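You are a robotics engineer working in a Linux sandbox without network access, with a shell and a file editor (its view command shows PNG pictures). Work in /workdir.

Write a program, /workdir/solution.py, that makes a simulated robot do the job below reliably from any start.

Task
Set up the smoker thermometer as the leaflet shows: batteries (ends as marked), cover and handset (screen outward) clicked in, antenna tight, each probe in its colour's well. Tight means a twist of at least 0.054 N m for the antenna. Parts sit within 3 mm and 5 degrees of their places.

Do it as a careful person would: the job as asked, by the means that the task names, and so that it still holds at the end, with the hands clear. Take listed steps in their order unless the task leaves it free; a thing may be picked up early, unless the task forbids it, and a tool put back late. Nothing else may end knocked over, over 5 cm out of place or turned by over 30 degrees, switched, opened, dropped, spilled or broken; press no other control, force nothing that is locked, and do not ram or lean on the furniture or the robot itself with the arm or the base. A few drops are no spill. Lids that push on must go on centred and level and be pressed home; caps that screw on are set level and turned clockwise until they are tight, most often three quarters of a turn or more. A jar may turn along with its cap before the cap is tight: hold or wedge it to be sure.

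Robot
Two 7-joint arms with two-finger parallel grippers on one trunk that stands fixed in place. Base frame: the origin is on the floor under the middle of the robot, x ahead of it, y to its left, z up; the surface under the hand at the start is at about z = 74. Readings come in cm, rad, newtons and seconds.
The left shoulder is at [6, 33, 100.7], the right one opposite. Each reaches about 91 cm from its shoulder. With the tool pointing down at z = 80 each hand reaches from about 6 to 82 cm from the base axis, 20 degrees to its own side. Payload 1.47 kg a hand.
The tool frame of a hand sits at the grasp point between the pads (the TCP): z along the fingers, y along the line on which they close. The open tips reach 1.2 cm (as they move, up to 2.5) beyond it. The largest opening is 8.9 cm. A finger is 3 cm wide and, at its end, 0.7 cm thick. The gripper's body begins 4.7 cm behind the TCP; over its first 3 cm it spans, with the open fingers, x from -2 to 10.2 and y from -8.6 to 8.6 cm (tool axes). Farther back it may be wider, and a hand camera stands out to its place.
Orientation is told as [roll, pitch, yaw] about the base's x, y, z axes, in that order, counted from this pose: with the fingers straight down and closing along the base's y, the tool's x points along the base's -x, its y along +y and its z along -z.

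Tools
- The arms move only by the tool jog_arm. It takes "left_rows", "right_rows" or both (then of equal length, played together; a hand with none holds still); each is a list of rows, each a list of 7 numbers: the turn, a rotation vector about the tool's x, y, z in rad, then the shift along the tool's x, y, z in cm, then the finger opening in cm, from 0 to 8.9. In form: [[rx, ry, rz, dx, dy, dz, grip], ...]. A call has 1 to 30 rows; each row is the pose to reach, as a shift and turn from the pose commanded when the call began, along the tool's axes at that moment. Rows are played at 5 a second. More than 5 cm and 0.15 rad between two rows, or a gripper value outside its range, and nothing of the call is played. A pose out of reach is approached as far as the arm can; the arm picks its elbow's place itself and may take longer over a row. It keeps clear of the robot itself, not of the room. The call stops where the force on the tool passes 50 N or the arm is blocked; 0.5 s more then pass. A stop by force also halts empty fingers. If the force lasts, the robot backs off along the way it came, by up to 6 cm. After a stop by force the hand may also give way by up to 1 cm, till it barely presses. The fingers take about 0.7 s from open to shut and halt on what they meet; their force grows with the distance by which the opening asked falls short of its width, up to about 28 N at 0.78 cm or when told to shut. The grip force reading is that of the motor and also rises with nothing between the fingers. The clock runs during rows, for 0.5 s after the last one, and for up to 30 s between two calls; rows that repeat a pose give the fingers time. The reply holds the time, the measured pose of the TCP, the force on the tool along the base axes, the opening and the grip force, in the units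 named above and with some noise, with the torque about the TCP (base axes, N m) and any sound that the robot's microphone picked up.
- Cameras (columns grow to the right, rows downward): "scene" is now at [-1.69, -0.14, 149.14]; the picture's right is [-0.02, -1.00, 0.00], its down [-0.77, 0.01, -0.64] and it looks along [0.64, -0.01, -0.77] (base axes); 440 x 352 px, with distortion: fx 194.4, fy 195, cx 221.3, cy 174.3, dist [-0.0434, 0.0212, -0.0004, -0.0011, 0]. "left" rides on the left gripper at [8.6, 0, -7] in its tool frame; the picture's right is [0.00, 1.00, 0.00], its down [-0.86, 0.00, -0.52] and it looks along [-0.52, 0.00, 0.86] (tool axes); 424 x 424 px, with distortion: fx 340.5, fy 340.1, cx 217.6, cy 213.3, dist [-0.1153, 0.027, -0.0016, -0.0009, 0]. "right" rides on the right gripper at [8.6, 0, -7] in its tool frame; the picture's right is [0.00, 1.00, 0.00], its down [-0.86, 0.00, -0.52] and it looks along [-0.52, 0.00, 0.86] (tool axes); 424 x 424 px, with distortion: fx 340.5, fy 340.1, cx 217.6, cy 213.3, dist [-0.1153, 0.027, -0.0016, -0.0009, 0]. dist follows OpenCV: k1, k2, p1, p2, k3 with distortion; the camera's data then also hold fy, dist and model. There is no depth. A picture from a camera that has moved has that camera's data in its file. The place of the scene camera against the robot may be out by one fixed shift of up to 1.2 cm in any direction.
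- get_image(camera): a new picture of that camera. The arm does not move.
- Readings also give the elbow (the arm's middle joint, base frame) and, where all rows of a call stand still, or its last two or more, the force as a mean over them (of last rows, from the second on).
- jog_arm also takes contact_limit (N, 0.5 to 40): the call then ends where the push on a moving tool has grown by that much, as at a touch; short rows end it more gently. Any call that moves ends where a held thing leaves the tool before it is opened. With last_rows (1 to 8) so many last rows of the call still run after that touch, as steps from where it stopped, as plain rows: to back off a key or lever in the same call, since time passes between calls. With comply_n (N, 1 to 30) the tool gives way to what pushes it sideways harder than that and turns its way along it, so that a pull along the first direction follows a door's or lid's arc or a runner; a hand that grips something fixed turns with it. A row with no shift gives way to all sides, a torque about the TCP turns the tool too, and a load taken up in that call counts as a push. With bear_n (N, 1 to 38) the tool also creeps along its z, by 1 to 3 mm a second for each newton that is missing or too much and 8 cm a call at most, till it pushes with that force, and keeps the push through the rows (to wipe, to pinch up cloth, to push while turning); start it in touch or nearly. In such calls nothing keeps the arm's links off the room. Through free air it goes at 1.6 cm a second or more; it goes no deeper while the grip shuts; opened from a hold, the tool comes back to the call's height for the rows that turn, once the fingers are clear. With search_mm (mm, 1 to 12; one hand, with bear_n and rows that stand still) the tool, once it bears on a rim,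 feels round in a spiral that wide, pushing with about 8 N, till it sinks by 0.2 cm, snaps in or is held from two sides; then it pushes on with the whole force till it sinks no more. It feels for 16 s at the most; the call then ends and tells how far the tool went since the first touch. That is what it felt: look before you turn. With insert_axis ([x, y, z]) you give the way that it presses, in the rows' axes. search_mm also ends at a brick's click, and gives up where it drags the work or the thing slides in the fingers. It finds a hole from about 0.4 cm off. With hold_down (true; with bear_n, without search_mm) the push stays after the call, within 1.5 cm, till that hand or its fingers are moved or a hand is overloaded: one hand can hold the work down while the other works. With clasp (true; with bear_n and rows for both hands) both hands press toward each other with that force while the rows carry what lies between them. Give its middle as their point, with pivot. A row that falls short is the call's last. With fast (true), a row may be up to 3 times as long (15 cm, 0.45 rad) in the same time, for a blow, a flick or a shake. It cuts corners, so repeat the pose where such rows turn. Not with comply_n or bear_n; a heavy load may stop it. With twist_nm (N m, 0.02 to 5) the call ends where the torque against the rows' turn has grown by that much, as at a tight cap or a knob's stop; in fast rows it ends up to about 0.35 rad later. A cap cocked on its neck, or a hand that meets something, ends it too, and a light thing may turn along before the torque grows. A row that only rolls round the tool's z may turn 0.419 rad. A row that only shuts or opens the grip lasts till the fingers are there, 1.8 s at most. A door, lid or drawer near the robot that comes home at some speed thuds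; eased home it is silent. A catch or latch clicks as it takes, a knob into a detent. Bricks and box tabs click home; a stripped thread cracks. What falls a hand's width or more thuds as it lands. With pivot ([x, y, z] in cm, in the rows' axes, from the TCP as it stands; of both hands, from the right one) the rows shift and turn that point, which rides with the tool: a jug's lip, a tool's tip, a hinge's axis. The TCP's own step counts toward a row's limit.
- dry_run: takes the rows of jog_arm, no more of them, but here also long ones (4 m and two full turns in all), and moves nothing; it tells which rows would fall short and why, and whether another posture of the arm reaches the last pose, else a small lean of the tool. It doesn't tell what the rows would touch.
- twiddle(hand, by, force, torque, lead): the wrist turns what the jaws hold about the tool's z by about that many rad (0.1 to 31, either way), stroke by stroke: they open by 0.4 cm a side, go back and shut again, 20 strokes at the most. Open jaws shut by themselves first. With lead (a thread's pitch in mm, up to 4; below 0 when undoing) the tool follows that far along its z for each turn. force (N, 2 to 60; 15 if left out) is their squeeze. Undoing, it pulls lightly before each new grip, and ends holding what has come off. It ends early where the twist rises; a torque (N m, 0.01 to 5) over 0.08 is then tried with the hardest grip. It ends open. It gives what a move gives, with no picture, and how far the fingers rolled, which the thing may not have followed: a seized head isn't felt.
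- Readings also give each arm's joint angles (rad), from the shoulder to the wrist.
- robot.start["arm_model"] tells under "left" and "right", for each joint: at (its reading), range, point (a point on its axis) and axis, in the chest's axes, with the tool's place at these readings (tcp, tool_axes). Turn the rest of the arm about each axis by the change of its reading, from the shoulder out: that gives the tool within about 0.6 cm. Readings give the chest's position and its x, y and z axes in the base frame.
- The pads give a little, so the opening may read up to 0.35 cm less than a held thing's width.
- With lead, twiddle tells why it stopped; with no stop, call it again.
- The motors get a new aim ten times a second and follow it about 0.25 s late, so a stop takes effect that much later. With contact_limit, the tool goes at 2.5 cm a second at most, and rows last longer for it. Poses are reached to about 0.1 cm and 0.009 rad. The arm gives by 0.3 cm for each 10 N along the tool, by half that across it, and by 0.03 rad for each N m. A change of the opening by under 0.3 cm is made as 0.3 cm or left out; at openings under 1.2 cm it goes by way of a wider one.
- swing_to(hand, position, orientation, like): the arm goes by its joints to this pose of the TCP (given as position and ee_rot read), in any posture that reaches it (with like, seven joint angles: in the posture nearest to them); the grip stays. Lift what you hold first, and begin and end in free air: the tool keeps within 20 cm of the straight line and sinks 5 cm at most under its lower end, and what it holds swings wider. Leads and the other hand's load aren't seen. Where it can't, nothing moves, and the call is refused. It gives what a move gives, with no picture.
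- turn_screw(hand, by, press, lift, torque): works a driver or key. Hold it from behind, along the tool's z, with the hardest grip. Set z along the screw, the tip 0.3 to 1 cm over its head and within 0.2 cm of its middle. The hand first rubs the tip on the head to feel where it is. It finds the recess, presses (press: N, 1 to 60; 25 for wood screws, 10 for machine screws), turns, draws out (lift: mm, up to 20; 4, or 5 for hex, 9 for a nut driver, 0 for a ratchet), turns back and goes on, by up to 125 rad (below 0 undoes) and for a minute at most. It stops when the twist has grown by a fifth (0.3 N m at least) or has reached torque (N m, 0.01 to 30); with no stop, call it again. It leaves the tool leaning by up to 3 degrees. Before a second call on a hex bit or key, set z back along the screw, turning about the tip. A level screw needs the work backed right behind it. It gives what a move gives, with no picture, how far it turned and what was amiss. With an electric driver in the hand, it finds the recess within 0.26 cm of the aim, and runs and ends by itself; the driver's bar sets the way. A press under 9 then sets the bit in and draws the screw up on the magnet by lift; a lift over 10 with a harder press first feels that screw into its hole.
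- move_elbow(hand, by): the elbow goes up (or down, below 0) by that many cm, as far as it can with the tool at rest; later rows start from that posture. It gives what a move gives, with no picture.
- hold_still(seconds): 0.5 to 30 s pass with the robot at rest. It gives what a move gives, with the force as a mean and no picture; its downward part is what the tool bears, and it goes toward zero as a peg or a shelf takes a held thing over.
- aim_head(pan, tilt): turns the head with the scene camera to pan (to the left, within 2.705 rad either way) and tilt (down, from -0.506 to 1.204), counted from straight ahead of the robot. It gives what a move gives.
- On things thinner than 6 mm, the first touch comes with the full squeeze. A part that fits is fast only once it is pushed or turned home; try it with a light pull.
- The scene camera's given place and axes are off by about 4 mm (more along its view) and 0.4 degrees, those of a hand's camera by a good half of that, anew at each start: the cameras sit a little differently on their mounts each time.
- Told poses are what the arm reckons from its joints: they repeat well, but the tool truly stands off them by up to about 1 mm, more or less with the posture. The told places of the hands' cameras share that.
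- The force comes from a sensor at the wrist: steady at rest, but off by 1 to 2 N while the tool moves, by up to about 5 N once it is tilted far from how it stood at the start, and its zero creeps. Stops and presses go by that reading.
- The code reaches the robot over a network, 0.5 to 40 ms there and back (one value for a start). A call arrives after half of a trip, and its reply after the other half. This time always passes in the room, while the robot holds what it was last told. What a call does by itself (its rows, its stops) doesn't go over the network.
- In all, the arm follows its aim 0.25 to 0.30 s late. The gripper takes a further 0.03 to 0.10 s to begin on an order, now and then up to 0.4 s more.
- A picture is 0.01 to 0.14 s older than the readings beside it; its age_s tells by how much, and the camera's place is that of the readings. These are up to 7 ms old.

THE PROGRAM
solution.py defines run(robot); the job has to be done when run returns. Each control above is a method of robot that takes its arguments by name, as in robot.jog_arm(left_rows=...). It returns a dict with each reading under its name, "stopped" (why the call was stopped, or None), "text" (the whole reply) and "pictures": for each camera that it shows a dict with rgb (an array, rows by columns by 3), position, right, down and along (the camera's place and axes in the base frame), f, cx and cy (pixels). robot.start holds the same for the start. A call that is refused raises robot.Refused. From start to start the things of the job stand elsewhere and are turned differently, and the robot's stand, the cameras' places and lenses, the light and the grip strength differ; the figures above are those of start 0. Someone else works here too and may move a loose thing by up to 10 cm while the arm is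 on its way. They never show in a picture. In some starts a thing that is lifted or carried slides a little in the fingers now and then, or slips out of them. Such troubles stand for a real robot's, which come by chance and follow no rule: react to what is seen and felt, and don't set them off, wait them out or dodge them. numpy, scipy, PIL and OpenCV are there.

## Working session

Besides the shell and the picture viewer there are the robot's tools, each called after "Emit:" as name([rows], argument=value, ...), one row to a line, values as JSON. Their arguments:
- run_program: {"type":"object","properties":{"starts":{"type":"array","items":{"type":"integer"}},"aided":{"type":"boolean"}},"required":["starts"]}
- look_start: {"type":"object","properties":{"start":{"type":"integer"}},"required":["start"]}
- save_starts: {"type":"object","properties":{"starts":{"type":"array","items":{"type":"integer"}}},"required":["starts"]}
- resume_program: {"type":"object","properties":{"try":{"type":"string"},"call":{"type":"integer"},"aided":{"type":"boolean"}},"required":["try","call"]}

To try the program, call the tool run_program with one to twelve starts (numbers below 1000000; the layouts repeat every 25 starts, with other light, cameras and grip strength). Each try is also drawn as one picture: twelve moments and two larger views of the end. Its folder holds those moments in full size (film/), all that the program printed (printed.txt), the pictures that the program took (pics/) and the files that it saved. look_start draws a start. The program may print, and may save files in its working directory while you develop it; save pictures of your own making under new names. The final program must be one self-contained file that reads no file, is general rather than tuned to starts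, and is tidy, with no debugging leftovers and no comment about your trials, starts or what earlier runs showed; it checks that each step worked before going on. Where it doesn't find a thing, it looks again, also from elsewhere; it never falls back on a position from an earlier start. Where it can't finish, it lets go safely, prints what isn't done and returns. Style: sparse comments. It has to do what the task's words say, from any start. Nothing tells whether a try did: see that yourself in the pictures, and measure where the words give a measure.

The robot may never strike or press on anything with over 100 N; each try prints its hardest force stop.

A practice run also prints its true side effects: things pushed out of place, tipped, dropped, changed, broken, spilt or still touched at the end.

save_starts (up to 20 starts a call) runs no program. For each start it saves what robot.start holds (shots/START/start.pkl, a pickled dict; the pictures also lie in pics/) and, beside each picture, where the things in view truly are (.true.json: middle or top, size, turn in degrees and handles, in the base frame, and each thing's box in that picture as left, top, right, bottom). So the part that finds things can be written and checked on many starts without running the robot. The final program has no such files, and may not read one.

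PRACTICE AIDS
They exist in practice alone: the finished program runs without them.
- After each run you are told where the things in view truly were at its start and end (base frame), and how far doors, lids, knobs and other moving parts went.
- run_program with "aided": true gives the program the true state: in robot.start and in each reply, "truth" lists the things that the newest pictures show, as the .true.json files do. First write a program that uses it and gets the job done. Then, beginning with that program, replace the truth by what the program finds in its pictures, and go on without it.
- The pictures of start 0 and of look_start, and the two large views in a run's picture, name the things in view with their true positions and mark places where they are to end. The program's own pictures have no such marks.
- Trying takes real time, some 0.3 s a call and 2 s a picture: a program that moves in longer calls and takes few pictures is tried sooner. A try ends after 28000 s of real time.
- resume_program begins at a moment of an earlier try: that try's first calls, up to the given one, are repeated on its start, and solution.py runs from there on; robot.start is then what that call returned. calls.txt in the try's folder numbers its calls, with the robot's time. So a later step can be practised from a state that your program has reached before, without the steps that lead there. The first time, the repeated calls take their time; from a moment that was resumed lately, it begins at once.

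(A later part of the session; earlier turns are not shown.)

```bash
cd /workdir && ls -la . src dev && wc -l src/*.py && cat src/a_geometry.py src/b_models.py
```

```text
.:
total 60
drwxr-xr-x  9 agent agent  4096 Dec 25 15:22 .
drwxr-xr-x 22 root  root   4096 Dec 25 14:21 ..
drwxr-xr-x  2 agent agent  4096 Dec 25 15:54 dev
drwxr-xr-x  2 agent agent  4096 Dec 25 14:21 pics
drwxr-xr-x 46 agent agent  4096 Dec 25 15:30 runs
drwxr-xr-x 27 agent agent  4096 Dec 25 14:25 shots
-rw-r--r--  1 agent agent 19470 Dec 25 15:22 solution.py
drwxr-xr-x  2 agent agent  4096 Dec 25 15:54 src
drwxr-xr-x  3 agent agent  4096 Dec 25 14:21 start0
-rw-r--r--  1 agent agent  1225 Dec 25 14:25 tools_truth.py
drwxr-xr-x  2 agent agent  4096 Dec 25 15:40 v

dev:
total 132
drwxr-xr-x 2 agent agent  4096 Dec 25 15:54 .
drwxr-xr-x 9 agent agent  4096 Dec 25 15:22 ..
-rw-r--r-- 1 agent agent  1602 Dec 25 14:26 base0.py
-rw-r--r-- 1 agent agent 14874 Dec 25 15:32 cal.pkl
-rw-r--r-- 1 agent agent  2014 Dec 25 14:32 cam0.py
-rw-r--r-- 1 agent agent  3275 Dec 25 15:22 collect.py
-rw-r--r-- 1 agent agent  1178 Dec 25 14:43 fitc.py
-rw-r--r-- 1 agent agent  5066 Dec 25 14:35 geo.py
-rw-r--r-- 1 agent agent  2898 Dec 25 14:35 geo_dock.py
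-rw-r--r-- 1 agent agent  6514 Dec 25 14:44 k0.py
-rw-r--r-- 1 agent agent  2250 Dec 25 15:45 lib.py
-rw-r--r-- 1 agent agent   493 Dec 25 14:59 m1.py
-rw-r--r-- 1 agent agent   382 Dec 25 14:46 mk.py
-rw-r--r-- 1 agent agent   760 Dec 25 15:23 ml.py
-rw-r--r-- 1 agent agent   795 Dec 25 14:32 mont.py
-rw-r--r-- 1 agent agent   293 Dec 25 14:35 mount0.pkl
-rw-r--r-- 1 agent agent  1477 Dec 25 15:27 t1.py
-rw-r--r-- 1 agent agent  2286 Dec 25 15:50 t10.py
-rw-r--r-- 1 agent agent  1326 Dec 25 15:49 t11.py
-rw-r--r-- 1 agent agent  1871 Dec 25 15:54 t12.py
-rw-r--r-- 1 agent agent  1838 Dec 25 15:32 t2.py
-rw-r--r-- 1 agent agent   322 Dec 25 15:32 t3.py
-rw-r--r-- 1 agent agent   389 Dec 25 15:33 t4.py
-rw-r--r-- 1 agent agent  1985 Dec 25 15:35 t5.py
-rw-r--r-- 1 agent agent  1198 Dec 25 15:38 t6.py
-rw-r--r-- 1 agent agent  1037 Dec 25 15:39 t7.py
-rw-r--r-- 1 agent agent  2385 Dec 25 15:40 t8.py
-rw-r--r-- 1 agent agent   662 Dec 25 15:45 t9.py

src:
total 104
drwxr-xr-x 2 agent agent  4096 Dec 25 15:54 .
drwxr-xr-x 9 agent agent  4096 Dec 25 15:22 ..
-rw-r--r-- 1 agent agent  4130 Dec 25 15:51 a_geometry.py
-rw-r--r-- 1 agent agent  5308 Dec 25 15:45 b_models.py
-rw-r--r-- 1 agent agent 11187 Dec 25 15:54 c_arm.py
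-rw-r--r-- 1 agent agent 11431 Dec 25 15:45 d_vision.py
-rw-r--r-- 1 agent agent  7945 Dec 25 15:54 e_parts.py
-rw-r--r-- 1 agent agent  9430 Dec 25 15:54 f_recognition.py
-rw-r--r-- 1 agent agent 10095 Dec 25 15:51 g_world.py
-rw-r--r-- 1 agent agent  7290 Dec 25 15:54 h_planning.py
-rw-r--r-- 1 agent agent 15972 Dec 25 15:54 i_job.py
  154 src/a_geometry.py
  116 src/b_models.py
  248 src/c_arm.py
  247 src/d_vision.py
  153 src/e_parts.py
  177 src/f_recognition.py
  203 src/g_world.py
  135 src/h_planning.py
  356 src/i_job.py
 1789 total
"""Sets up the smoker thermometer: batteries, cover, antenna, probes, handset.

Lengths are in cm. Poses are 4x4 matrices. The dock's and the board's frames have their origin on
the board's top under the dock's middle, x toward the well tower and y toward the battery bay.
"""
from collections import namedtuple
from functools import lru_cache
from itertools import product

import cv2
import numpy as np
from scipy.spatial.transform import Rotation

X, Y, Z = np.eye(3)
DOWN = np.diag([-1.0, 1.0, -1.0])
DEG = np.pi / 180
TABLE_Z = 74.0


class Trouble(Exception):
    """A step did not work."""


class Slipped(Trouble):
    """A held part left the fingers."""


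class DockMoved(Trouble):
    """The dock has to be looked for anew."""


class Lost(Trouble):
    """A part was looked for everywhere in vain."""


# ---------------------------------------------------------------- geometry

def unit(v):
    return v / (np.linalg.norm(v, axis=-1, keepdims=True) + 1e-12)


def rot(v):
    return cv2.Rodrigues(np.asarray(v, float))[0]


def rotvec(R):
    return Rotation.from_matrix(R[:3, :3]).as_rotvec()


def pose(R=np.eye(3), p=(0, 0, 0)):
    T = np.eye(4)
    T[:3, :3], T[:3, 3] = R, p
    return T


def shift(p):
    return pose(p=p)


def turn(v):
    return pose(rot(v))


def inv(T):
    return pose(T[:3, :3].T, -T[:3, :3].T @ T[:3, 3])


def apply(T, P):
    return np.asarray(P, float) @ T[:3, :3].T + T[:3, 3]


def frame(x, z, p):
    """The pose at p with exactly this x axis and a z axis as near to z as can be."""
    x = unit(np.asarray(x, float))
    y = unit(np.cross(z, x))
    return pose(np.c_[x, y, np.cross(x, y)], p)


def pointing_down(yaw, pitch=0.0, roll=0.0):
    return rot(yaw * Z) @ rot(pitch * Y) @ rot(roll * X) @ DOWN


def heading(T):
    return np.arctan2(T[1, 0], T[0, 0])


def angle_between(A, B):
    return np.arccos(np.clip((np.trace(A[:3, :3].T @ B[:3, :3]) - 1) / 2, -1, 1))


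def distance(A, B):
    return np.linalg.norm(A[:3, 3] - B[:3, 3])


def lean(T):
    """How far a tool leans from pointing straight down."""
    return np.arccos(np.clip(-T[2, 2], -1, 1))


def boxes(*spans):
    """Boxes from (x0, x1, y0, y1, z0, z1); each is held as three axes, a middle and half sizes."""
    S = np.array(spans, float).reshape(-1, 3, 2)
    axes = np.broadcast_to(np.eye(3), (len(S), 3, 3))
    return np.concatenate([axes, S.mean(2)[:, None], abs(np.diff(S))[:, None, :, 0] / 2], 1)


def moved(T, B):
    out = B.copy()
    out[:, :4] = B[:, :4] @ T[:3, :3].T
    out[:, 3] += T[:3, 3]
    return out


def grown(B, margin):
    out = B.copy()
    out[:, 4] += margin
    return out


def corners(B):
    signs = np.array(list(product((-1, 1), repeat=3)))
    return B[:, None, 3] + (signs * B[:, None, 4]) @ B[:, :3]


def gap(A, B, far=4.0):
    """A lower bound on the distance between two sets of boxes, below 0 where they overlap."""
    d = B[None, :, 3] - A[:, None, 3]
    reach_a, reach_b = (abs(S[:, :3] * S[:, 4, :, None]).sum(1) for S in (A, B))
    i, j = np.nonzero((abs(d) - reach_a[:, None] - reach_b[None]).max(2) < far)
    if not len(i):
        return far
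    a, b = A[i], B[j]
    crossed = unit(np.cross(a[:, :3, None], b[:, None, :3]).reshape(-1, 9, 3) + 1e-6 * Z)
    axes = np.concatenate([a[:, :3], b[:, :3], crossed], 1)
    apart = abs(axes @ d[i, j][:, :, None])
    for s in (a, b):
        apart -= abs(axes @ s[:, :3].transpose(0, 2, 1)) @ s[:, 4, :, None]
    return min(far, apart.max(1).min())


def ray_hits(origins, directions, B):
    """How far each ray runs till it enters each box and till it leaves it."""
    o = np.einsum('bij,nbj->nbi', B[:, :3], np.atleast_2d(origins)[:, None] - B[:, 3])
    d = np.einsum('bij,nj->nbi', B[:, :3], np.atleast_2d(directions))
    d = np.where(abs(d) < 1e-9, 1e-9, d)
    a, b = (-B[:, 4] - o) / d, (B[:, 4] - o) / d
    return np.minimum(a, b).max(2), np.maximum(a, b).min(2)


def hidden(P, eye, B):
    P = np.atleast_2d(P)
    enter, leave = ray_hits(P, unit(eye - P), B)
    way = np.linalg.norm(eye - P, axis=1)[:, None]
    return ((leave > np.maximum(enter, 0) + 0.08) & (enter < way)).any(1)


# ---------------------------------------------------------------- shapes

OPEN = 8.9


def tip_reach(width):
    """How far the fingertips stand beyond the TCP."""
    return np.sqrt(5.5 ** 2 - (width / 2 - 0.9) ** 2) - 3.0


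@lru_cache(256)
def gripper(wide, narrow=None):
    """Boxes round the gripper while its opening goes from wide to narrow."""
    narrow = wide if narrow is None else narrow
    tip, back = tip_reach(narrow), tip_reach(wide)
    spans = [(-2, 3.2, -5.3, 5.3, -7.7, -4.7), (-3.8, 3.8, -5.3, 5.3, -15, -7.7), (-4.3, 4.3, -4.3, 4.3, -22, -15),
             (7.5, 11.4, -1.6, 1.6, -9.8, -6.1), (3.2, 9, -1.2, 1.2, -12.5, -8), (-5.7, -3.2, -1.8, 1.8, -11.7, -7.8)]
    for s in (-1, 1):
        inner, outer = s * narrow / 2, s * wide / 2
        spans += [(-1.5, 1.5, inner, outer + s * 0.7, back - 1.2, tip),
                  (-1.5, 1.5, inner, outer + s * 1.3, back - 4.3, tip - 1.2),
                  (-1, 1, inner, outer + s * 3, back - 6, tip - 4.3),
                  (-0.8, 0.8, inner, s * (5.5 + 0.4 * wide), -8, -3.3)]
    return boxes(*spans)


BOARD_THICKNESS = 1.2
DECK, TOWER_TOP = 2.8, 10.5
SLOTS, BAY_Y, BAY_FLOOR = (2.7, -2.7, 0.0), 4.5, 1.2
WELLS = {colour: np.array([4.3, -1.45 - 2.9 * i, TOWER_TOP])
         for i, colour in enumerate(('red', 'yellow', 'green', 'blue'))}
STUD = np.array([4.0, 9.8, DECK])
POCKET = np.array([-3.0, -5.85, DECK])

DOCK_BASE = boxes((-6, 6, -11.5, 1.9, 0, DECK), (-6, 6, 7.15, 11.5, 0, DECK), (-6, -4.6, 1.9, 7.15, 0, DECK),
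                  (4.6, 6, 1.9, 7.15, 0, DECK), (-6, 6, 1.9, 7.15, 0, BAY_FLOOR))
BAY = boxes((-4.6, 4.6, 1.9, 7.15, BAY_FLOOR, DECK))
DOCK_TOP = boxes((2.58, 6, -11.5, -0.05, DECK, TOWER_TOP), (-4.38, -1.65, -9.1, -2.6, DECK, 4.33),
                 (3.75, 4.25, 9.55, 10.05, DECK, 3.7))
TOWER_MARKS = boxes((2.5, 6, -11.5, 0, 8.3, TOWER_TOP))
FLOORS = boxes((-12, 12, -31, 31, -BOARD_THICKNESS, 0), (-150, 150, -150, 150, -20, -BOARD_THICKNESS))
FIXTURES = boxes((3.1, 5.9, -30.2, -14.9, 0, 9.15), (6.7, 10.3, 15.7, 19.3, 0, 1.3),
                 (-5.5, -4.7, -24, -18, 0, 1), (-8.3, -7.5, -24, -18, 0, 1),
                 *[(x - 1.1, x + 1.1, y - 0.22, y + 0.22, 0, 1.3) for x in (-7.1, -2.1, 2.9) for y in (15.6, 19.4)])

# The leaflet's frame lies under its ridge; its printed side faces -x.
LEAFLET_FACE = frame([0, -1, 0], [-26.5, 0, 9.65], [-4.825, 0, 13.25])
LEAFLET = np.vstack([moved(LEAFLET_FACE, boxes((-21, 21, -14.1, 14.1, -6, 0))), boxes((0, 9.65, -21, 21, 0, 26.5))])

# Where to look for loose parts, and where to lay one down, in the board's frame.
AREAS = [(-3, 25), (11, 10), (-4, -23), (-14, 2), (-20, 26), (-20, -26), (14, 32), (12, -14), (0, 46), (0, -46),
         (-28, 0)]
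RESTING_PLACES = [(-20, y) for y in (0, 8, -8, 16, -16, 24, -24)]

# Directions in RGB along which a piece stands out from its surroundings.
TONES = {'dark': (-1, -1, -1), 'black': (-1, -0.4, 0), 'light': (1, 1, 1), 'paper': (0, 0.3, 1),
         'red': (1, -0.6, -0.4), 'yellow': (1, 0.7, -1), 'green': (-0.6, 1, -0.4), 'blue': (-0.7, -0.1, 1),
         'orange': (0.6, -1, 0.3), 'any': (0, 0, 0)}
# Ranges of hue, saturation and value.
SHADES = {'red': [((-15, 0.42, 50), (10, 1, 999))], 'orange': [((10, 0.5, 45), (24.5, 1, 999))],
          'yellow': [((39, 0.62, 70), (70, 1, 999))], 'green': [((90, 0.25, 25), (170, 1, 999))],
          'blue': [((200, 0.35, 45), (245, 1, 999))], 'paper': [((-30, 0, 90), (330, 0.3, 999))],
          'dark': [((-30, 0, 0), (330, 0.36, 85)), ((-30, 0, 0), (330, 1, 42))]}

Piece = namedtuple('Piece', 'points tone normal mute spacing')
Band = namedtuple('Band', 'radius z0 z1 tone')
Body = namedtuple('Body', 'pieces blocks')


def solid(points, tone, mute=None, spacing=6):
    """A convex piece; edges between muted points are left out."""
    points = np.array(points, float).reshape(-1, 3)
    return Piece(points, tone, None, mute(points) if mute else np.zeros(len(points), bool), spacing)


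def block(span, tone, mute=None, spacing=6):
    return solid(corners(boxes(span)), tone, mute, spacing)


def patch(points, tone, normal=Z):
    return solid(points, tone)._replace(normal=normal)


def ring(radius, middle, n=24):
    angles = np.arange(n) * 2 * np.pi / n
    return middle + radius * np.c_[np.cos(angles), np.sin(angles), 0 * angles]


def lathe(*profile):
    return np.vstack([ring(radius, z * Z) for radius, z in profile])


def chamfered(B, by):
    return np.vstack([corners(grown(B, -inset))[0] for inset in by * (1 - np.eye(3))])


def oblong(x0, x1, y0, y1, z):
    return [(x, y, z) for x in (x0, x1) for y in (y0, y1)]


def dock_body(bay_open=True):
    pieces = [block((-6, 6, -11.5, 11.5, 0.3, DECK), 'dark', lambda P: P[:, 2] < 1, 12),
              block((2.58, 6, -11.5, -0.05, DECK, TOWER_TOP), 'dark', None, 12)]
    for colour, well in WELLS.items():
        square = [(2.58, well[1] + y, z) for y in (-0.93, 0.93) for z in (8.49, 10.16)]
        pieces += [patch(ring(1.26, well), colour), patch(square, colour, -X)]
    if bay_open:
        pieces += [patch(oblong(x - 0.53, x + 0.53, 2.8, 6.3, BAY_FLOOR), 'light') for x in SLOTS]
        pieces.append(patch(oblong(-4.6, 4.6, 1.9, 7.15, DECK), 'dark'))
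    return Body(pieces, np.vstack([DOCK_BASE, DOCK_TOP]))


def fingers(width):
    return grown(gripper(width)[6:], 0.2)
```

```bash
cd /workdir && cat src/c_arm.py src/d_vision.py
```

```text
# ---------------------------------------------------------------- arms

class Chain:
    """Kinematics of one arm."""

    def __init__(self, model, chest):
        self.rest = np.array(model['at'])
        self.low, self.high = np.array(model['range']).T + [[0.02], [-0.02]]
        self.points = apply(chest, model['point'])
        self.axes = unit(np.array(model['axis']) @ chest[:3, :3].T)
        axes = Rotation.from_matrix(np.array(model['tool_axes']).T).as_matrix()
        self.tool = chest @ pose(axes, model['tcp'])
        shoulder, elbow, wrist = self.points[[0, 3, 5]]
        self.shoulder = shoulder
        self.length = np.linalg.norm(elbow - shoulder) + np.linalg.norm(wrist - elbow)
        offset = apply(inv(self.tool), wrist)
        self.wrist_back, self.wrist_out = -offset[2], np.hypot(*offset[:2])

    def forward(self, q):
        R, p = np.eye(3), np.zeros(3)
        axes, points = np.empty((2, 7, 3))
        for i in range(7):
            axes[i], points[i] = R @ self.axes[i], R @ self.points[i] + p
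            R = R @ rot(self.axes[i] * (q[i] - self.rest[i]))
            p = points[i] - R @ self.points[i]
        T = pose(R, p) @ self.tool
        return T, np.vstack([np.cross(axes, T[:3, 3] - points).T, 20 * axes.T]), points

    def inverse(self, q, goal, steps=25):
        for _ in range(steps):
            T, J, _ = self.forward(q)
            miss = np.r_[goal[:3, 3] - T[:3, 3], 20 * rotvec(goal @ inv(T))]
            if np.linalg.norm(miss) < 0.02:
                break
            dq = J.T @ np.linalg.solve(J @ J.T + 0.5 * np.eye(6), miss)
            q = np.clip(q + dq * min(1, 0.5 / abs(dq).max()), self.low, self.high)
        return q, np.linalg.norm(miss)

    def slack(self, T):
        """How much farther the arm could stretch with the tool at T."""
        d = apply(inv(T), self.shoulder)
        return self.length - np.hypot(np.hypot(*d[:2]) - self.wrist_out, d[2] + self.wrist_back)

    def guess(self, T):
        d = T[:3, 3] - 20 * T[:3, 2] - self.shoulder
        bearing = np.arctan2(d[1], d[0])
        x = rot(np.cross(T[:3, 2], -Z)) @ T[:3, 0]
        roll = (np.arctan2(x[1], x[0]) - bearing + np.pi) % (2 * np.pi) - np.pi
        sense = np.sign(self.axes[0, 2])
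        return np.array([bearing * sense, 0.3, 0, 1.5, 0, 1.2, -roll * sense])

    def posture(self, T):
        """Joint angles for T with the elbow up, or None."""
        if self.slack(T) < 0.8:
            return None
        seed = self.guess(T)
        for roll in (seed[6], -seed[6] if abs(seed[6]) > 2 else 0):
            q = self.inverse(np.r_[seed[:6], np.clip(roll, -2.7, 2.7)], T)[0]
            for _ in range(4):
                idle = np.linalg.svd(self.forward(q)[1])[2][-1]
                if abs(idle[2]) > 0.15 and abs(q[2]) > 0.02:
                    q = self.inverse(q - idle * np.clip(q[2] / idle[2], -0.4, 0.4), T)[0]
            q, miss = self.inverse(q, T)
            if miss < 0.1:
                return q
        return None

    def links(self, q):
        """Boxes round the forearm and the wrist."""
        points = self.forward(q)[2]
        out = []
        for a, b in ((points[3], points[5]), (points[5], points[6])):
            span = boxes((-4, np.linalg.norm(b - a) + 4, -5, 5, -5, 5))
            out.append(moved(frame(b - a, Z + 0.01 * X, a), span))
        return np.vstack(out)


class Arm:
    def __init__(self, bot, side):
        self.bot, self.side = bot, side
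        start = bot.last
        chest = pose(np.array(start['chest axes']).T, start['chest position'])
        self.chain = Chain(start['arm_model'][side], chest)
        self.aim = self.pose
        self.grip = OPEN
        self.part = self.gripped = None
        self.camera = inv(self.pose) @ camera_pose(start['pictures'][side])
        self.gains = np.ones(3)
        self.home = pose(pointing_down(-np.sign(self.chain.shoulder[1]) * 90 * DEG),
                         self.chain.shoulder + [26, 0.35 * self.chain.shoulder[1], 6])

    def read(self, name):
        return np.array(self.bot.last[f'{self.side}_{name}'], float)

    @property
    def pose(self):
        roll, pitch, yaw = self.read('ee_rot')
        return pose(pointing_down(yaw, pitch, roll), self.read('position'))

    @property
    def width(self):
        return float(self.read('grip_width'))

    @property
    def joints(self):
        return self.read('joint angles')

    def solids(self, T):
        load = moved(self.part.held, self.part.shape) if self.part else boxes()
        return moved(T, np.vstack([gripper(round(self.width, 1)), load]))

    def command(self, name, **arguments):
        reply = self.bot.call(name, **arguments)
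        if self.part and reply['stopped'] and 'as was asked' not in reply['stopped']:
            self.bot.call('hold_still', seconds=0.5)
        if self.part and abs(self.width - self.gripped) > 0.5:
            self.aim = self.pose
            raise Slipped(f'the {self.part.name} slipped')
        return reply

    def play(self, poses, **options):
        """Runs through the poses; tells whether it got to the end."""
        for k in range(0, len(poses), 30):
            batch, origin = poses[k:k + 30], self.aim
            rows = [[*rotvec(T), *T[:3, 3], self.grip] for T in inv(origin) @ np.array(batch)]
            reply = self.command('jog_arm', **{f'{self.side}_rows': np.array(rows).tolist()}, **options)
            self.aim = batch[-1]
            if reply['stopped']:
                way, now = self.aim[:3, 3] - origin[:3, 3], self.pose
                if 'contact_limit' in options and angle_between(origin, self.aim) < 0.01:
                    along = unit(way) * (unit(way) @ (now[:3, 3] - origin[:3, 3]))
                    self.aim = shift(along) @ origin
                else:
                    self.aim = now
                return False
        return True

    def line(self, goal, step=2.5, rest=0, **options):
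        start = self.aim
        way, spin = goal[:3, 3] - start[:3, 3], rotvec(goal @ inv(start))
        n = int(max(1, np.ceil(np.linalg.norm(way) / step), np.ceil(np.linalg.norm(spin) / 0.12)))
        poses = [pose(rot(spin * u) @ start[:3, :3], start[:3, 3] + way * u) for u in np.arange(1, n + 1) / n]
        return self.play(poses + [goal] * rest, **options)

    def exactly(self, goal):
        """The aim that brings the tool to a near goal, given how far it stands off its present aim."""
        return goal @ inv(self.pose) @ self.aim

    def step(self, way, **options):
        return self.line(shift(way) @ self.aim, **options)

    def touch(self, way, force=2.5, step=0.2):
        """Moves along the way till it meets something; tells whether it did."""
        return not self.step(way, step=step, contact_limit=force)

    def lower(self, depth):
        """Goes down, slowly at both ends, till it meets something; tells whether it did."""
        stages = [(1.4, 0.2), (depth - 2.6, 0.45), (1.2, 0.2)] if depth > 3.5 else [(depth, 0.2)]
        return any(self.touch(-way * Z, 2.5 if step < 0.3 else 3.5, step) for way, step in stages)

    def back_off(self, way=4.5):
        self.line(self.aim @ shift(-way * Z), step=1.2)

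    def set_grip(self, width):
        if width != self.grip:
            self.grip = width
            self.play([self.aim])

    def press(self, force, depth):
        """Pushes down, yielding sideways, till a click, that force or that depth; tells whether it clicked."""
        start, zero = self.aim, self.read('force')
        outward = unit((start[:3, 3] - self.chain.shoulder) * [1, 1, 0])
        offset, clicks = np.zeros(3), self.bot.clicks
        for _ in range(14):
            felt = self.read('force') - zero
            if felt[2] > force - 1 or start[2, 3] - self.pose[2, 3] > depth or self.bot.clicks > clicks:
                break
            more = min(force - felt[2] + 0.5, 6 if felt[2] > 1.5 else 4)
            offset += [0.03 * felt[0], 0.03 * felt[1], -0.07 * more]
            # The arm's give carries the tool outward under load.
            creep = 0.026 * (max(felt[2], 0) + (more if felt[2] > 1.5 else more / 2))
            self.play([shift(offset - creep * outward) @ start] * 3)
        self.line(pose(start[:3, :3], self.pose[:3, 3]), rest=1)
        return self.bot.clicks > clicks

    def joint_path(self, q0, q1):
        n = int(max(2, np.ceil(abs(q1 - q0)[:6].max() / 0.05), np.ceil(abs(q1 - q0)[6] / 0.1)))
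        return q0 + (q1 - q0) * np.linspace(0, 1, n + 1)[:, None]

    def clearance(self, qs, obstacles):
        return min(gap(np.vstack([self.solids(self.chain.forward(q)[0]), self.chain.links(q)]), obstacles)
                   for q in qs)

    def swing(self, goal, q):
        turned = Rotation.from_matrix(goal[:3, :3] @ DOWN).as_euler('xyz')
        try:
            reply = self.command('swing_to', hand=self.side, position=goal[:3, 3].tolist(),
                                 orientation=turned.tolist(), like=q.tolist())
        except self.bot.robot.Refused:
            return False
        self.aim = self.pose if reply['stopped'] else goal
        return not reply['stopped']

    def above(self, T, rise, level):
        """T raised, drawn in as far as the reach needs, and with the tool upright if level."""
        R = T[:3, :3]
        if level:
            tilt = np.cross(R[:, 2], -Z)
            R = rot(unit(tilt) * np.arccos(np.clip(-R[2, 2], -1, 1))) @ R
        out = pose(R, T[:3, 3] + rise * Z)
        inward = unit((self.chain.shoulder - T[:3, 3]) * [1, 1, 0])
        for _ in range(30):
            if self.chain.slack(out) > 1.5:
                break
            out = shift(inward) @ out
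        return out

    def travel(self, goal):
        """Goes to the goal through free air."""
        self.bot.make_room(self)
        if distance(goal, self.aim) < 2.5 and angle_between(goal, self.aim) < 0.15:
            self.line(self.exactly(goal), step=0.8, rest=1)
            return
        obstacles = self.bot.obstacles(self)
        q_goal = self.chain.posture(goal)
        if q_goal is None:
            raise Trouble('a pose is out of reach')
        routes = [(0, 0, False), (0, 5, False), (5, 0, False), (5, 5, False), (11, 11, False),
                  (4, 4, True), (11, 11, True), (20, 20, True)]
        for leave, arrive, level in routes:
            stops = [self.above(T, rise, level) for T, rise in ((self.aim, leave), (goal, arrive)) if rise]
            qs = [self.joints] + [self.chain.posture(T) for T in stops] + [q_goal]
            if leave and not level:
                qs[1] = self.chain.inverse(self.joints, stops[0])[0]
            if any(q is None for q in qs):
                continue
            need = min(2.0, self.clearance([qs[0], qs[-1]], obstacles) - 0.3)
            if any(self.clearance(self.joint_path(a, b), obstacles) < need for a, b in zip(qs, qs[1:])):
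                continue
            if all(self.swing(T, q) for T, q in zip(stops + [goal], qs[1:])):
                return
        raise Trouble('found no free way for the arm')

    def picture(self):
        data = self.bot.robot.get_image(camera=self.side)['pictures'][self.side]
        return View(data, self)


# ---------------------------------------------------------------- pictures

def camera_pose(data):
    axes = Rotation.from_matrix(np.c_[data['right'], data['down'], data['along']]).as_matrix()
    return pose(axes, data['position'])


class View:
    """A picture from a hand's camera."""

    def __init__(self, data, arm):
        self.arm, self.width, self.tool = arm, arm.width, arm.pose
        self.raw = cv2.GaussianBlur(np.asarray(data['rgb'], np.float32), (0, 0), 0.6)
        self.size = np.array(self.raw.shape[1::-1])
        self.focal = np.array([data['f'], data.get('fy', data['f'])], float)
        self.centre = np.array([data['cx'], data['cy']], float)
        self.dist = np.array(data.get('dist', np.zeros(5)), float)

    @property
    def pose(self):
        return self.tool @ self.arm.camera

    @property
    def rgb(self):
        return self.raw * self.arm.gains.astype(np.float32)

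    def pixels(self, Q):
        """Pixels of points in the camera's frame."""
        xy = np.clip(Q[..., :2] / np.maximum(Q[..., 2:], 0.1), -1.3, 1.3)
        k1, k2, p1, p2, k3 = self.dist
        r2 = (xy ** 2).sum(-1, keepdims=True)
        bent = xy * (1 + r2 * (k1 + r2 * (k2 + r2 * k3)) + 2 * (xy @ [p2, p1])[..., None]) + r2 * [p2, p1]
        return self.centre + self.focal * bent

    def project(self, P):
        return self.pixels(apply(inv(self.pose), P))

    def within(self, uv, margin=4):
        return ((uv >= margin) & (uv < self.size - 1 - margin)).all(-1)

    def rays(self, uv):
        K = np.array([[self.focal[0], 0, self.centre[0]], [0, self.focal[1], self.centre[1]], [0, 0, 1]])
        xy = cv2.undistortPoints(np.asarray(uv, float).reshape(-1, 1, 2), K, self.dist)[:, 0]
        return unit(np.c_[xy, np.ones(len(xy))] @ self.pose[:3, :3].T)

    def at_height(self, uv, z):
        eye, rays = self.pose[:3, 3], self.rays(uv)
        return eye + rays * ((z - eye[2]) / np.minimum(rays[:, 2], -0.05))[:, None]

    def sees(self, P, blocks):
        blocks = np.vstack([blocks, moved(self.tool, fingers(self.width))])
        return self.within(self.project(P)) & ~hidden(P, self.pose[:3, 3], blocks)

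    def colours(self, P):
        return sample(self.rgb, self.project(P))

    def mask(self, tone):
        hsv = cv2.cvtColor(self.rgb, cv2.COLOR_RGB2HSV)
        hsv[..., 0] = (hsv[..., 0] + 30) % 360 - 30
        return np.any([cv2.inRange(hsv, np.float32(low), np.float32(high)) for low, high in SHADES[tone]], 0)

    def shows(self, mask, P):
        return sample(mask.astype(np.float32), self.project(P))

    def hull(self, P):
        """The mask of the pixels that a convex thing covers."""
        mask = np.zeros(self.raw.shape[:2], np.uint8)
        Q = apply(inv(self.pose), P)
        Q = Q[Q[:, 2] > 1]
        if len(Q) > 2:
            cv2.fillConvexPoly(mask, cv2.convexHull(np.round(self.pixels(Q)).astype(np.int32)), 1)
        return mask.view(bool)

    def paint(self, B, grow=2):
        """The same for boxes, together with the fingers."""
        grid = np.array(list(product(np.linspace(-1, 1, 6), repeat=3)))
        B = np.vstack([B, moved(self.tool, fingers(self.width))])
        mask = np.any([self.hull(b[3] + (grid * b[4]) @ b[:3]) for b in B], 0)
        return cv2.dilate(mask.view(np.uint8), np.ones((2 * grow + 1,) * 2, np.uint8)) > 0


def filled(mask):
    out = mask.astype(np.uint8)
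    cv2.drawContours(out, cv2.findContours(out, cv2.RETR_EXTERNAL, cv2.CHAIN_APPROX_SIMPLE)[0], -1, 1, -1)
    return out > 0


def blobs(mask, least):
    """The patches of a mask, each as its own mask, its middle and its area."""
    mask = cv2.morphologyEx(filled(mask).view(np.uint8), cv2.MORPH_OPEN, np.ones((3, 3), np.uint8))
    _, labels, stats, middles = cv2.connectedComponentsWithStats(mask)
    return [(labels == i, middles[i], stats[i, 4]) for i in np.argsort(-stats[:, 4]) if i and stats[i, 4] >= least]


def crossing(eyes, rays):
    """The point nearest to the rays, and how far they miss it."""
    across = [np.eye(3) - np.outer(ray, ray) for ray in rays]
    point = np.linalg.lstsq(np.vstack(across), np.concatenate([A @ e for A, e in zip(across, eyes)]), rcond=None)[0]
    return point, max(np.linalg.norm(A @ (point - e)) for A, e in zip(across, eyes))


def sample(image, uv):
    uv = np.asarray(uv, np.float32)
    flat = uv.reshape(-1, uv.shape[-2], 2)
    out = cv2.remap(image, flat, None, cv2.INTER_LINEAR, borderMode=cv2.BORDER_REPLICATE)
    return out.reshape(uv.shape[:-1] + image.shape[2:])


# ---------------------------------------------------------------- fitting shapes to edges

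def hull_edges(piece, C, focal):
    """Points on the outline of a convex piece with their tangents and outward directions."""
    Q = apply(C, piece.points)
    if Q[:, 2].min() < 1.5:
        return None
    flat = Q[:, :2] / Q[:, 2:] * focal
    a = cv2.convexHull(flat.astype(np.float32), returnPoints=False)[:, 0]
    b = np.roll(a, -1)
    side = flat[b] - flat[a]
    length = np.linalg.norm(side, axis=1) + 1e-9
    ends = np.cumsum(length)
    n = int(np.clip(ends[-1] / piece.spacing, 10, 300))
    s = (np.arange(n) + 0.5) / n * ends[-1]
    before, k, after = (np.searchsorted(ends, (s + d) % ends[-1]) for d in (-2, 0, 2))
    keep = (unit(side[before]) * unit(side[after])).sum(1) > 0.7
    keep &= ~(piece.mute[a[k]] & piece.mute[b[k]])
    k, u = k[keep], 1 - ((ends[k] - s) / length[k])[keep]
    near, far = (1 - u) / Q[a[k], 2], u / Q[b[k], 2]
    tangent = piece.points[b[k]] - piece.points[a[k]]
    P = piece.points[a[k]] + tangent * (far / (near + far))[:, None]
    return np.stack([P, unit(tangent), unit(P - piece.points.mean(0))], 1), flat[a]


def band_edges(band, eye):
    """The same for the side of a cylinder round the z axis."""
    mid, half = np.arctan2(eye[1], eye[0]), np.arccos(min(band.radius / np.hypot(*eye[:2]), 1))
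    rows = []
    for angle in (mid - half, mid + half):
        out = np.array([np.cos(angle), np.sin(angle), 0])
        rows += [(band.radius * out + z * Z, Z, out) for z in np.linspace(band.z0 + 0.3, band.z1 - 0.3, 10)]
    for angle in mid + half * np.linspace(-0.45, 0.45, 5):
        out = np.array([np.cos(angle), np.sin(angle), 0])
        rows += [(band.radius * out + z * Z, np.cross(Z, out), s * Z) for z, s in ((band.z0, -1), (band.z1, 1))]
    return np.array(rows)


def outline(view, body, C, blocks):
    """The visible edge points of a body at C in the camera's frame, each with its piece's tone."""
    eye, edges, rings = inv(C)[:3, 3], [], []
    for piece in body.pieces:
        if isinstance(piece, Band):
            edges.append((piece, band_edges(piece, eye)))
        elif piece.normal is None or unit(eye - piece.points.mean(0)) @ piece.normal > 0.3:
            found = hull_edges(piece, C, view.focal)
            if found:
                edges.append((piece, found[0]))
                if piece.normal is None:
                    rings.append((piece, found[1]))
    rows = [np.zeros((0, 4, 3))]
    for piece, E in edges:
        Q = apply(C, E[:, 0])
        keep = view.within(view.pixels(Q))
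        for other, ring in rings:
            if other is not piece and getattr(piece, 'normal', 0) is None and other.tone == piece.tone:
                side = unit(np.roll(ring, -1, 0) - ring)
                d = (Q[:, :2] / Q[:, 2:] * view.focal)[:, None] - ring
                keep &= (side[:, 0] * d[..., 1] - side[:, 1] * d[..., 0]).min(1) < -2
        tone = np.broadcast_to(unit(np.array(TONES[piece.tone], float)), (len(E), 1, 3))
        rows.append(np.concatenate([E, tone], 1)[keep])
    E = np.concatenate(rows)
    return E[~hidden(E[:, 0], eye, np.vstack([body.blocks, moved(inv(C), blocks)]))] if len(E) else E


def trace(view, image, E, C, reach):
    """Looks across each edge point for the step in colour: its pixel, the normal and the strength."""
    uv, along, out = (view.pixels(apply(C, E[:, 0] + 0.01 * d)) for d in (0, E[:, 1], E[:, 2]))
    tangent = unit(along - uv)
    normal = tangent[:, ::-1] * [1, -1]
    normal *= np.sign((normal * (out - uv)).sum(1))[:, None]
    s = np.arange(-reach - 1, reach + 1.01, 0.5)
    line = uv[:, None] + s[:, None] * normal[:, None]
    profile = sum(sample(image, line + k * tangent[:, None]) for k in (-1.5, 0, 1.5)) / 3
    drop = profile[:, :-2] - profile[:, 2:]
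    drop = (drop[:, :-2] + 2 * drop[:, 1:-1] + drop[:, 2:]) / 4
    drop = np.where(E[:, 3].any(1)[:, None], (drop * E[:, None, 3]).sum(2), np.linalg.norm(drop, axis=2))
    s = s[2:-2]
    i = np.argmax((drop * (1 - 0.4 * (s / reach) ** 2))[:, 1:-1], 1) + 1
    k = np.arange(len(i))
    i = np.clip(i - 1 + np.argmax([drop[k, i + d] for d in (-1, 0, 1)], 0), 1, len(s) - 2)
    a, b, c = (drop[k, i + d] for d in (-1, 0, 1))
    offset = s[i] + 0.25 * (a - c) / np.minimum(a - 2 * b + c, -1e-6)
    found = (b >= a) & (b >= c) & (b > 3)
    return uv + np.where(found, offset, 0)[:, None] * normal, normal, np.minimum(b / 12, 1) * found


def align(targets, place, spread, reaches):
    """Finds the parameters x for which the bodies' outlines lie on the pictures' edges.

    A target is a view, a body and what may hide it; place(x) gives each body in its camera's frame.
    Returns x and, for each target, how many points were looked for and how many were met."""
    spread = np.asarray(spread, float)
    x = np.zeros(len(spread))
    images = [view.rgb for view, _, _ in targets]
    covers = [moved(inv(view.pose), blocks) for view, _, blocks in targets]
    for reach in reaches:
        marks = []
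        for (view, body, _), image, blocks, C in zip(targets, images, covers, place(x)):
            E = outline(view, body, C, blocks)
            marks.append((view, E[:, 0], *trace(view, image, E, C, reach)) if len(E) else None)
        if not any(marks):
            return x, np.zeros((len(targets), 2))

        def misses(x):
            return np.concatenate([((m[0].pixels(apply(C, m[1])) - m[2]) * m[3]).sum(1)
                                   for m, C in zip(marks, place(x)) if m])

        strength = np.concatenate([m[4] for m in marks if m])
        r = misses(x)
        J = np.stack([(misses(x + 1e-3 * d) - r) / 1e-3 for d in np.diag(spread)], 1)
        y = np.zeros(len(x))
        for scale in np.geomspace(reach / 2, max(reach / 6, 0.45), 6):
            w = strength / (1 + ((r + J @ y) / scale) ** 2)
            y = np.linalg.solve(J.T @ (J * w[:, None]) + np.eye(len(x)), -J.T @ (w * r) - x / spread)
        x = x + y * spread
    met = iter((abs(r + J @ y) < 1.1) & (strength > 0))
    return x, np.array([(len(m[1]), sum(next(met) for _ in m[1])) if m else (0, 0) for m in marks], float)


def nudged(T, x, pivot):
    return pivot @ pose(rot(x[3:6]), x[:3]) @ inv(pivot) @ T


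def fit(views, body, T, spread, blocks, reaches=(8, 5, 3, 2), pivot=None):
    """Refines a body's pose. The spread tells how far it may shift and turn in the pivot's frame."""
    pivot = shift(T[:3, 3]) if pivot is None else pivot
    targets = [(v, body, np.vstack([blocks, moved(v.tool, fingers(v.width))])) for v in views]
    cameras = [inv(v.pose) for v in views]
    x, counts = align(targets, lambda x: [C @ nudged(T, x, pivot) for C in cameras], spread, reaches)
    return nudged(T, x, pivot), counts


def agreement(counts, least=12):
    """The share of the outline that was met."""
    looked, met = np.reshape(counts, (-1, 2)).sum(0)
    return met / max(looked, least)
```

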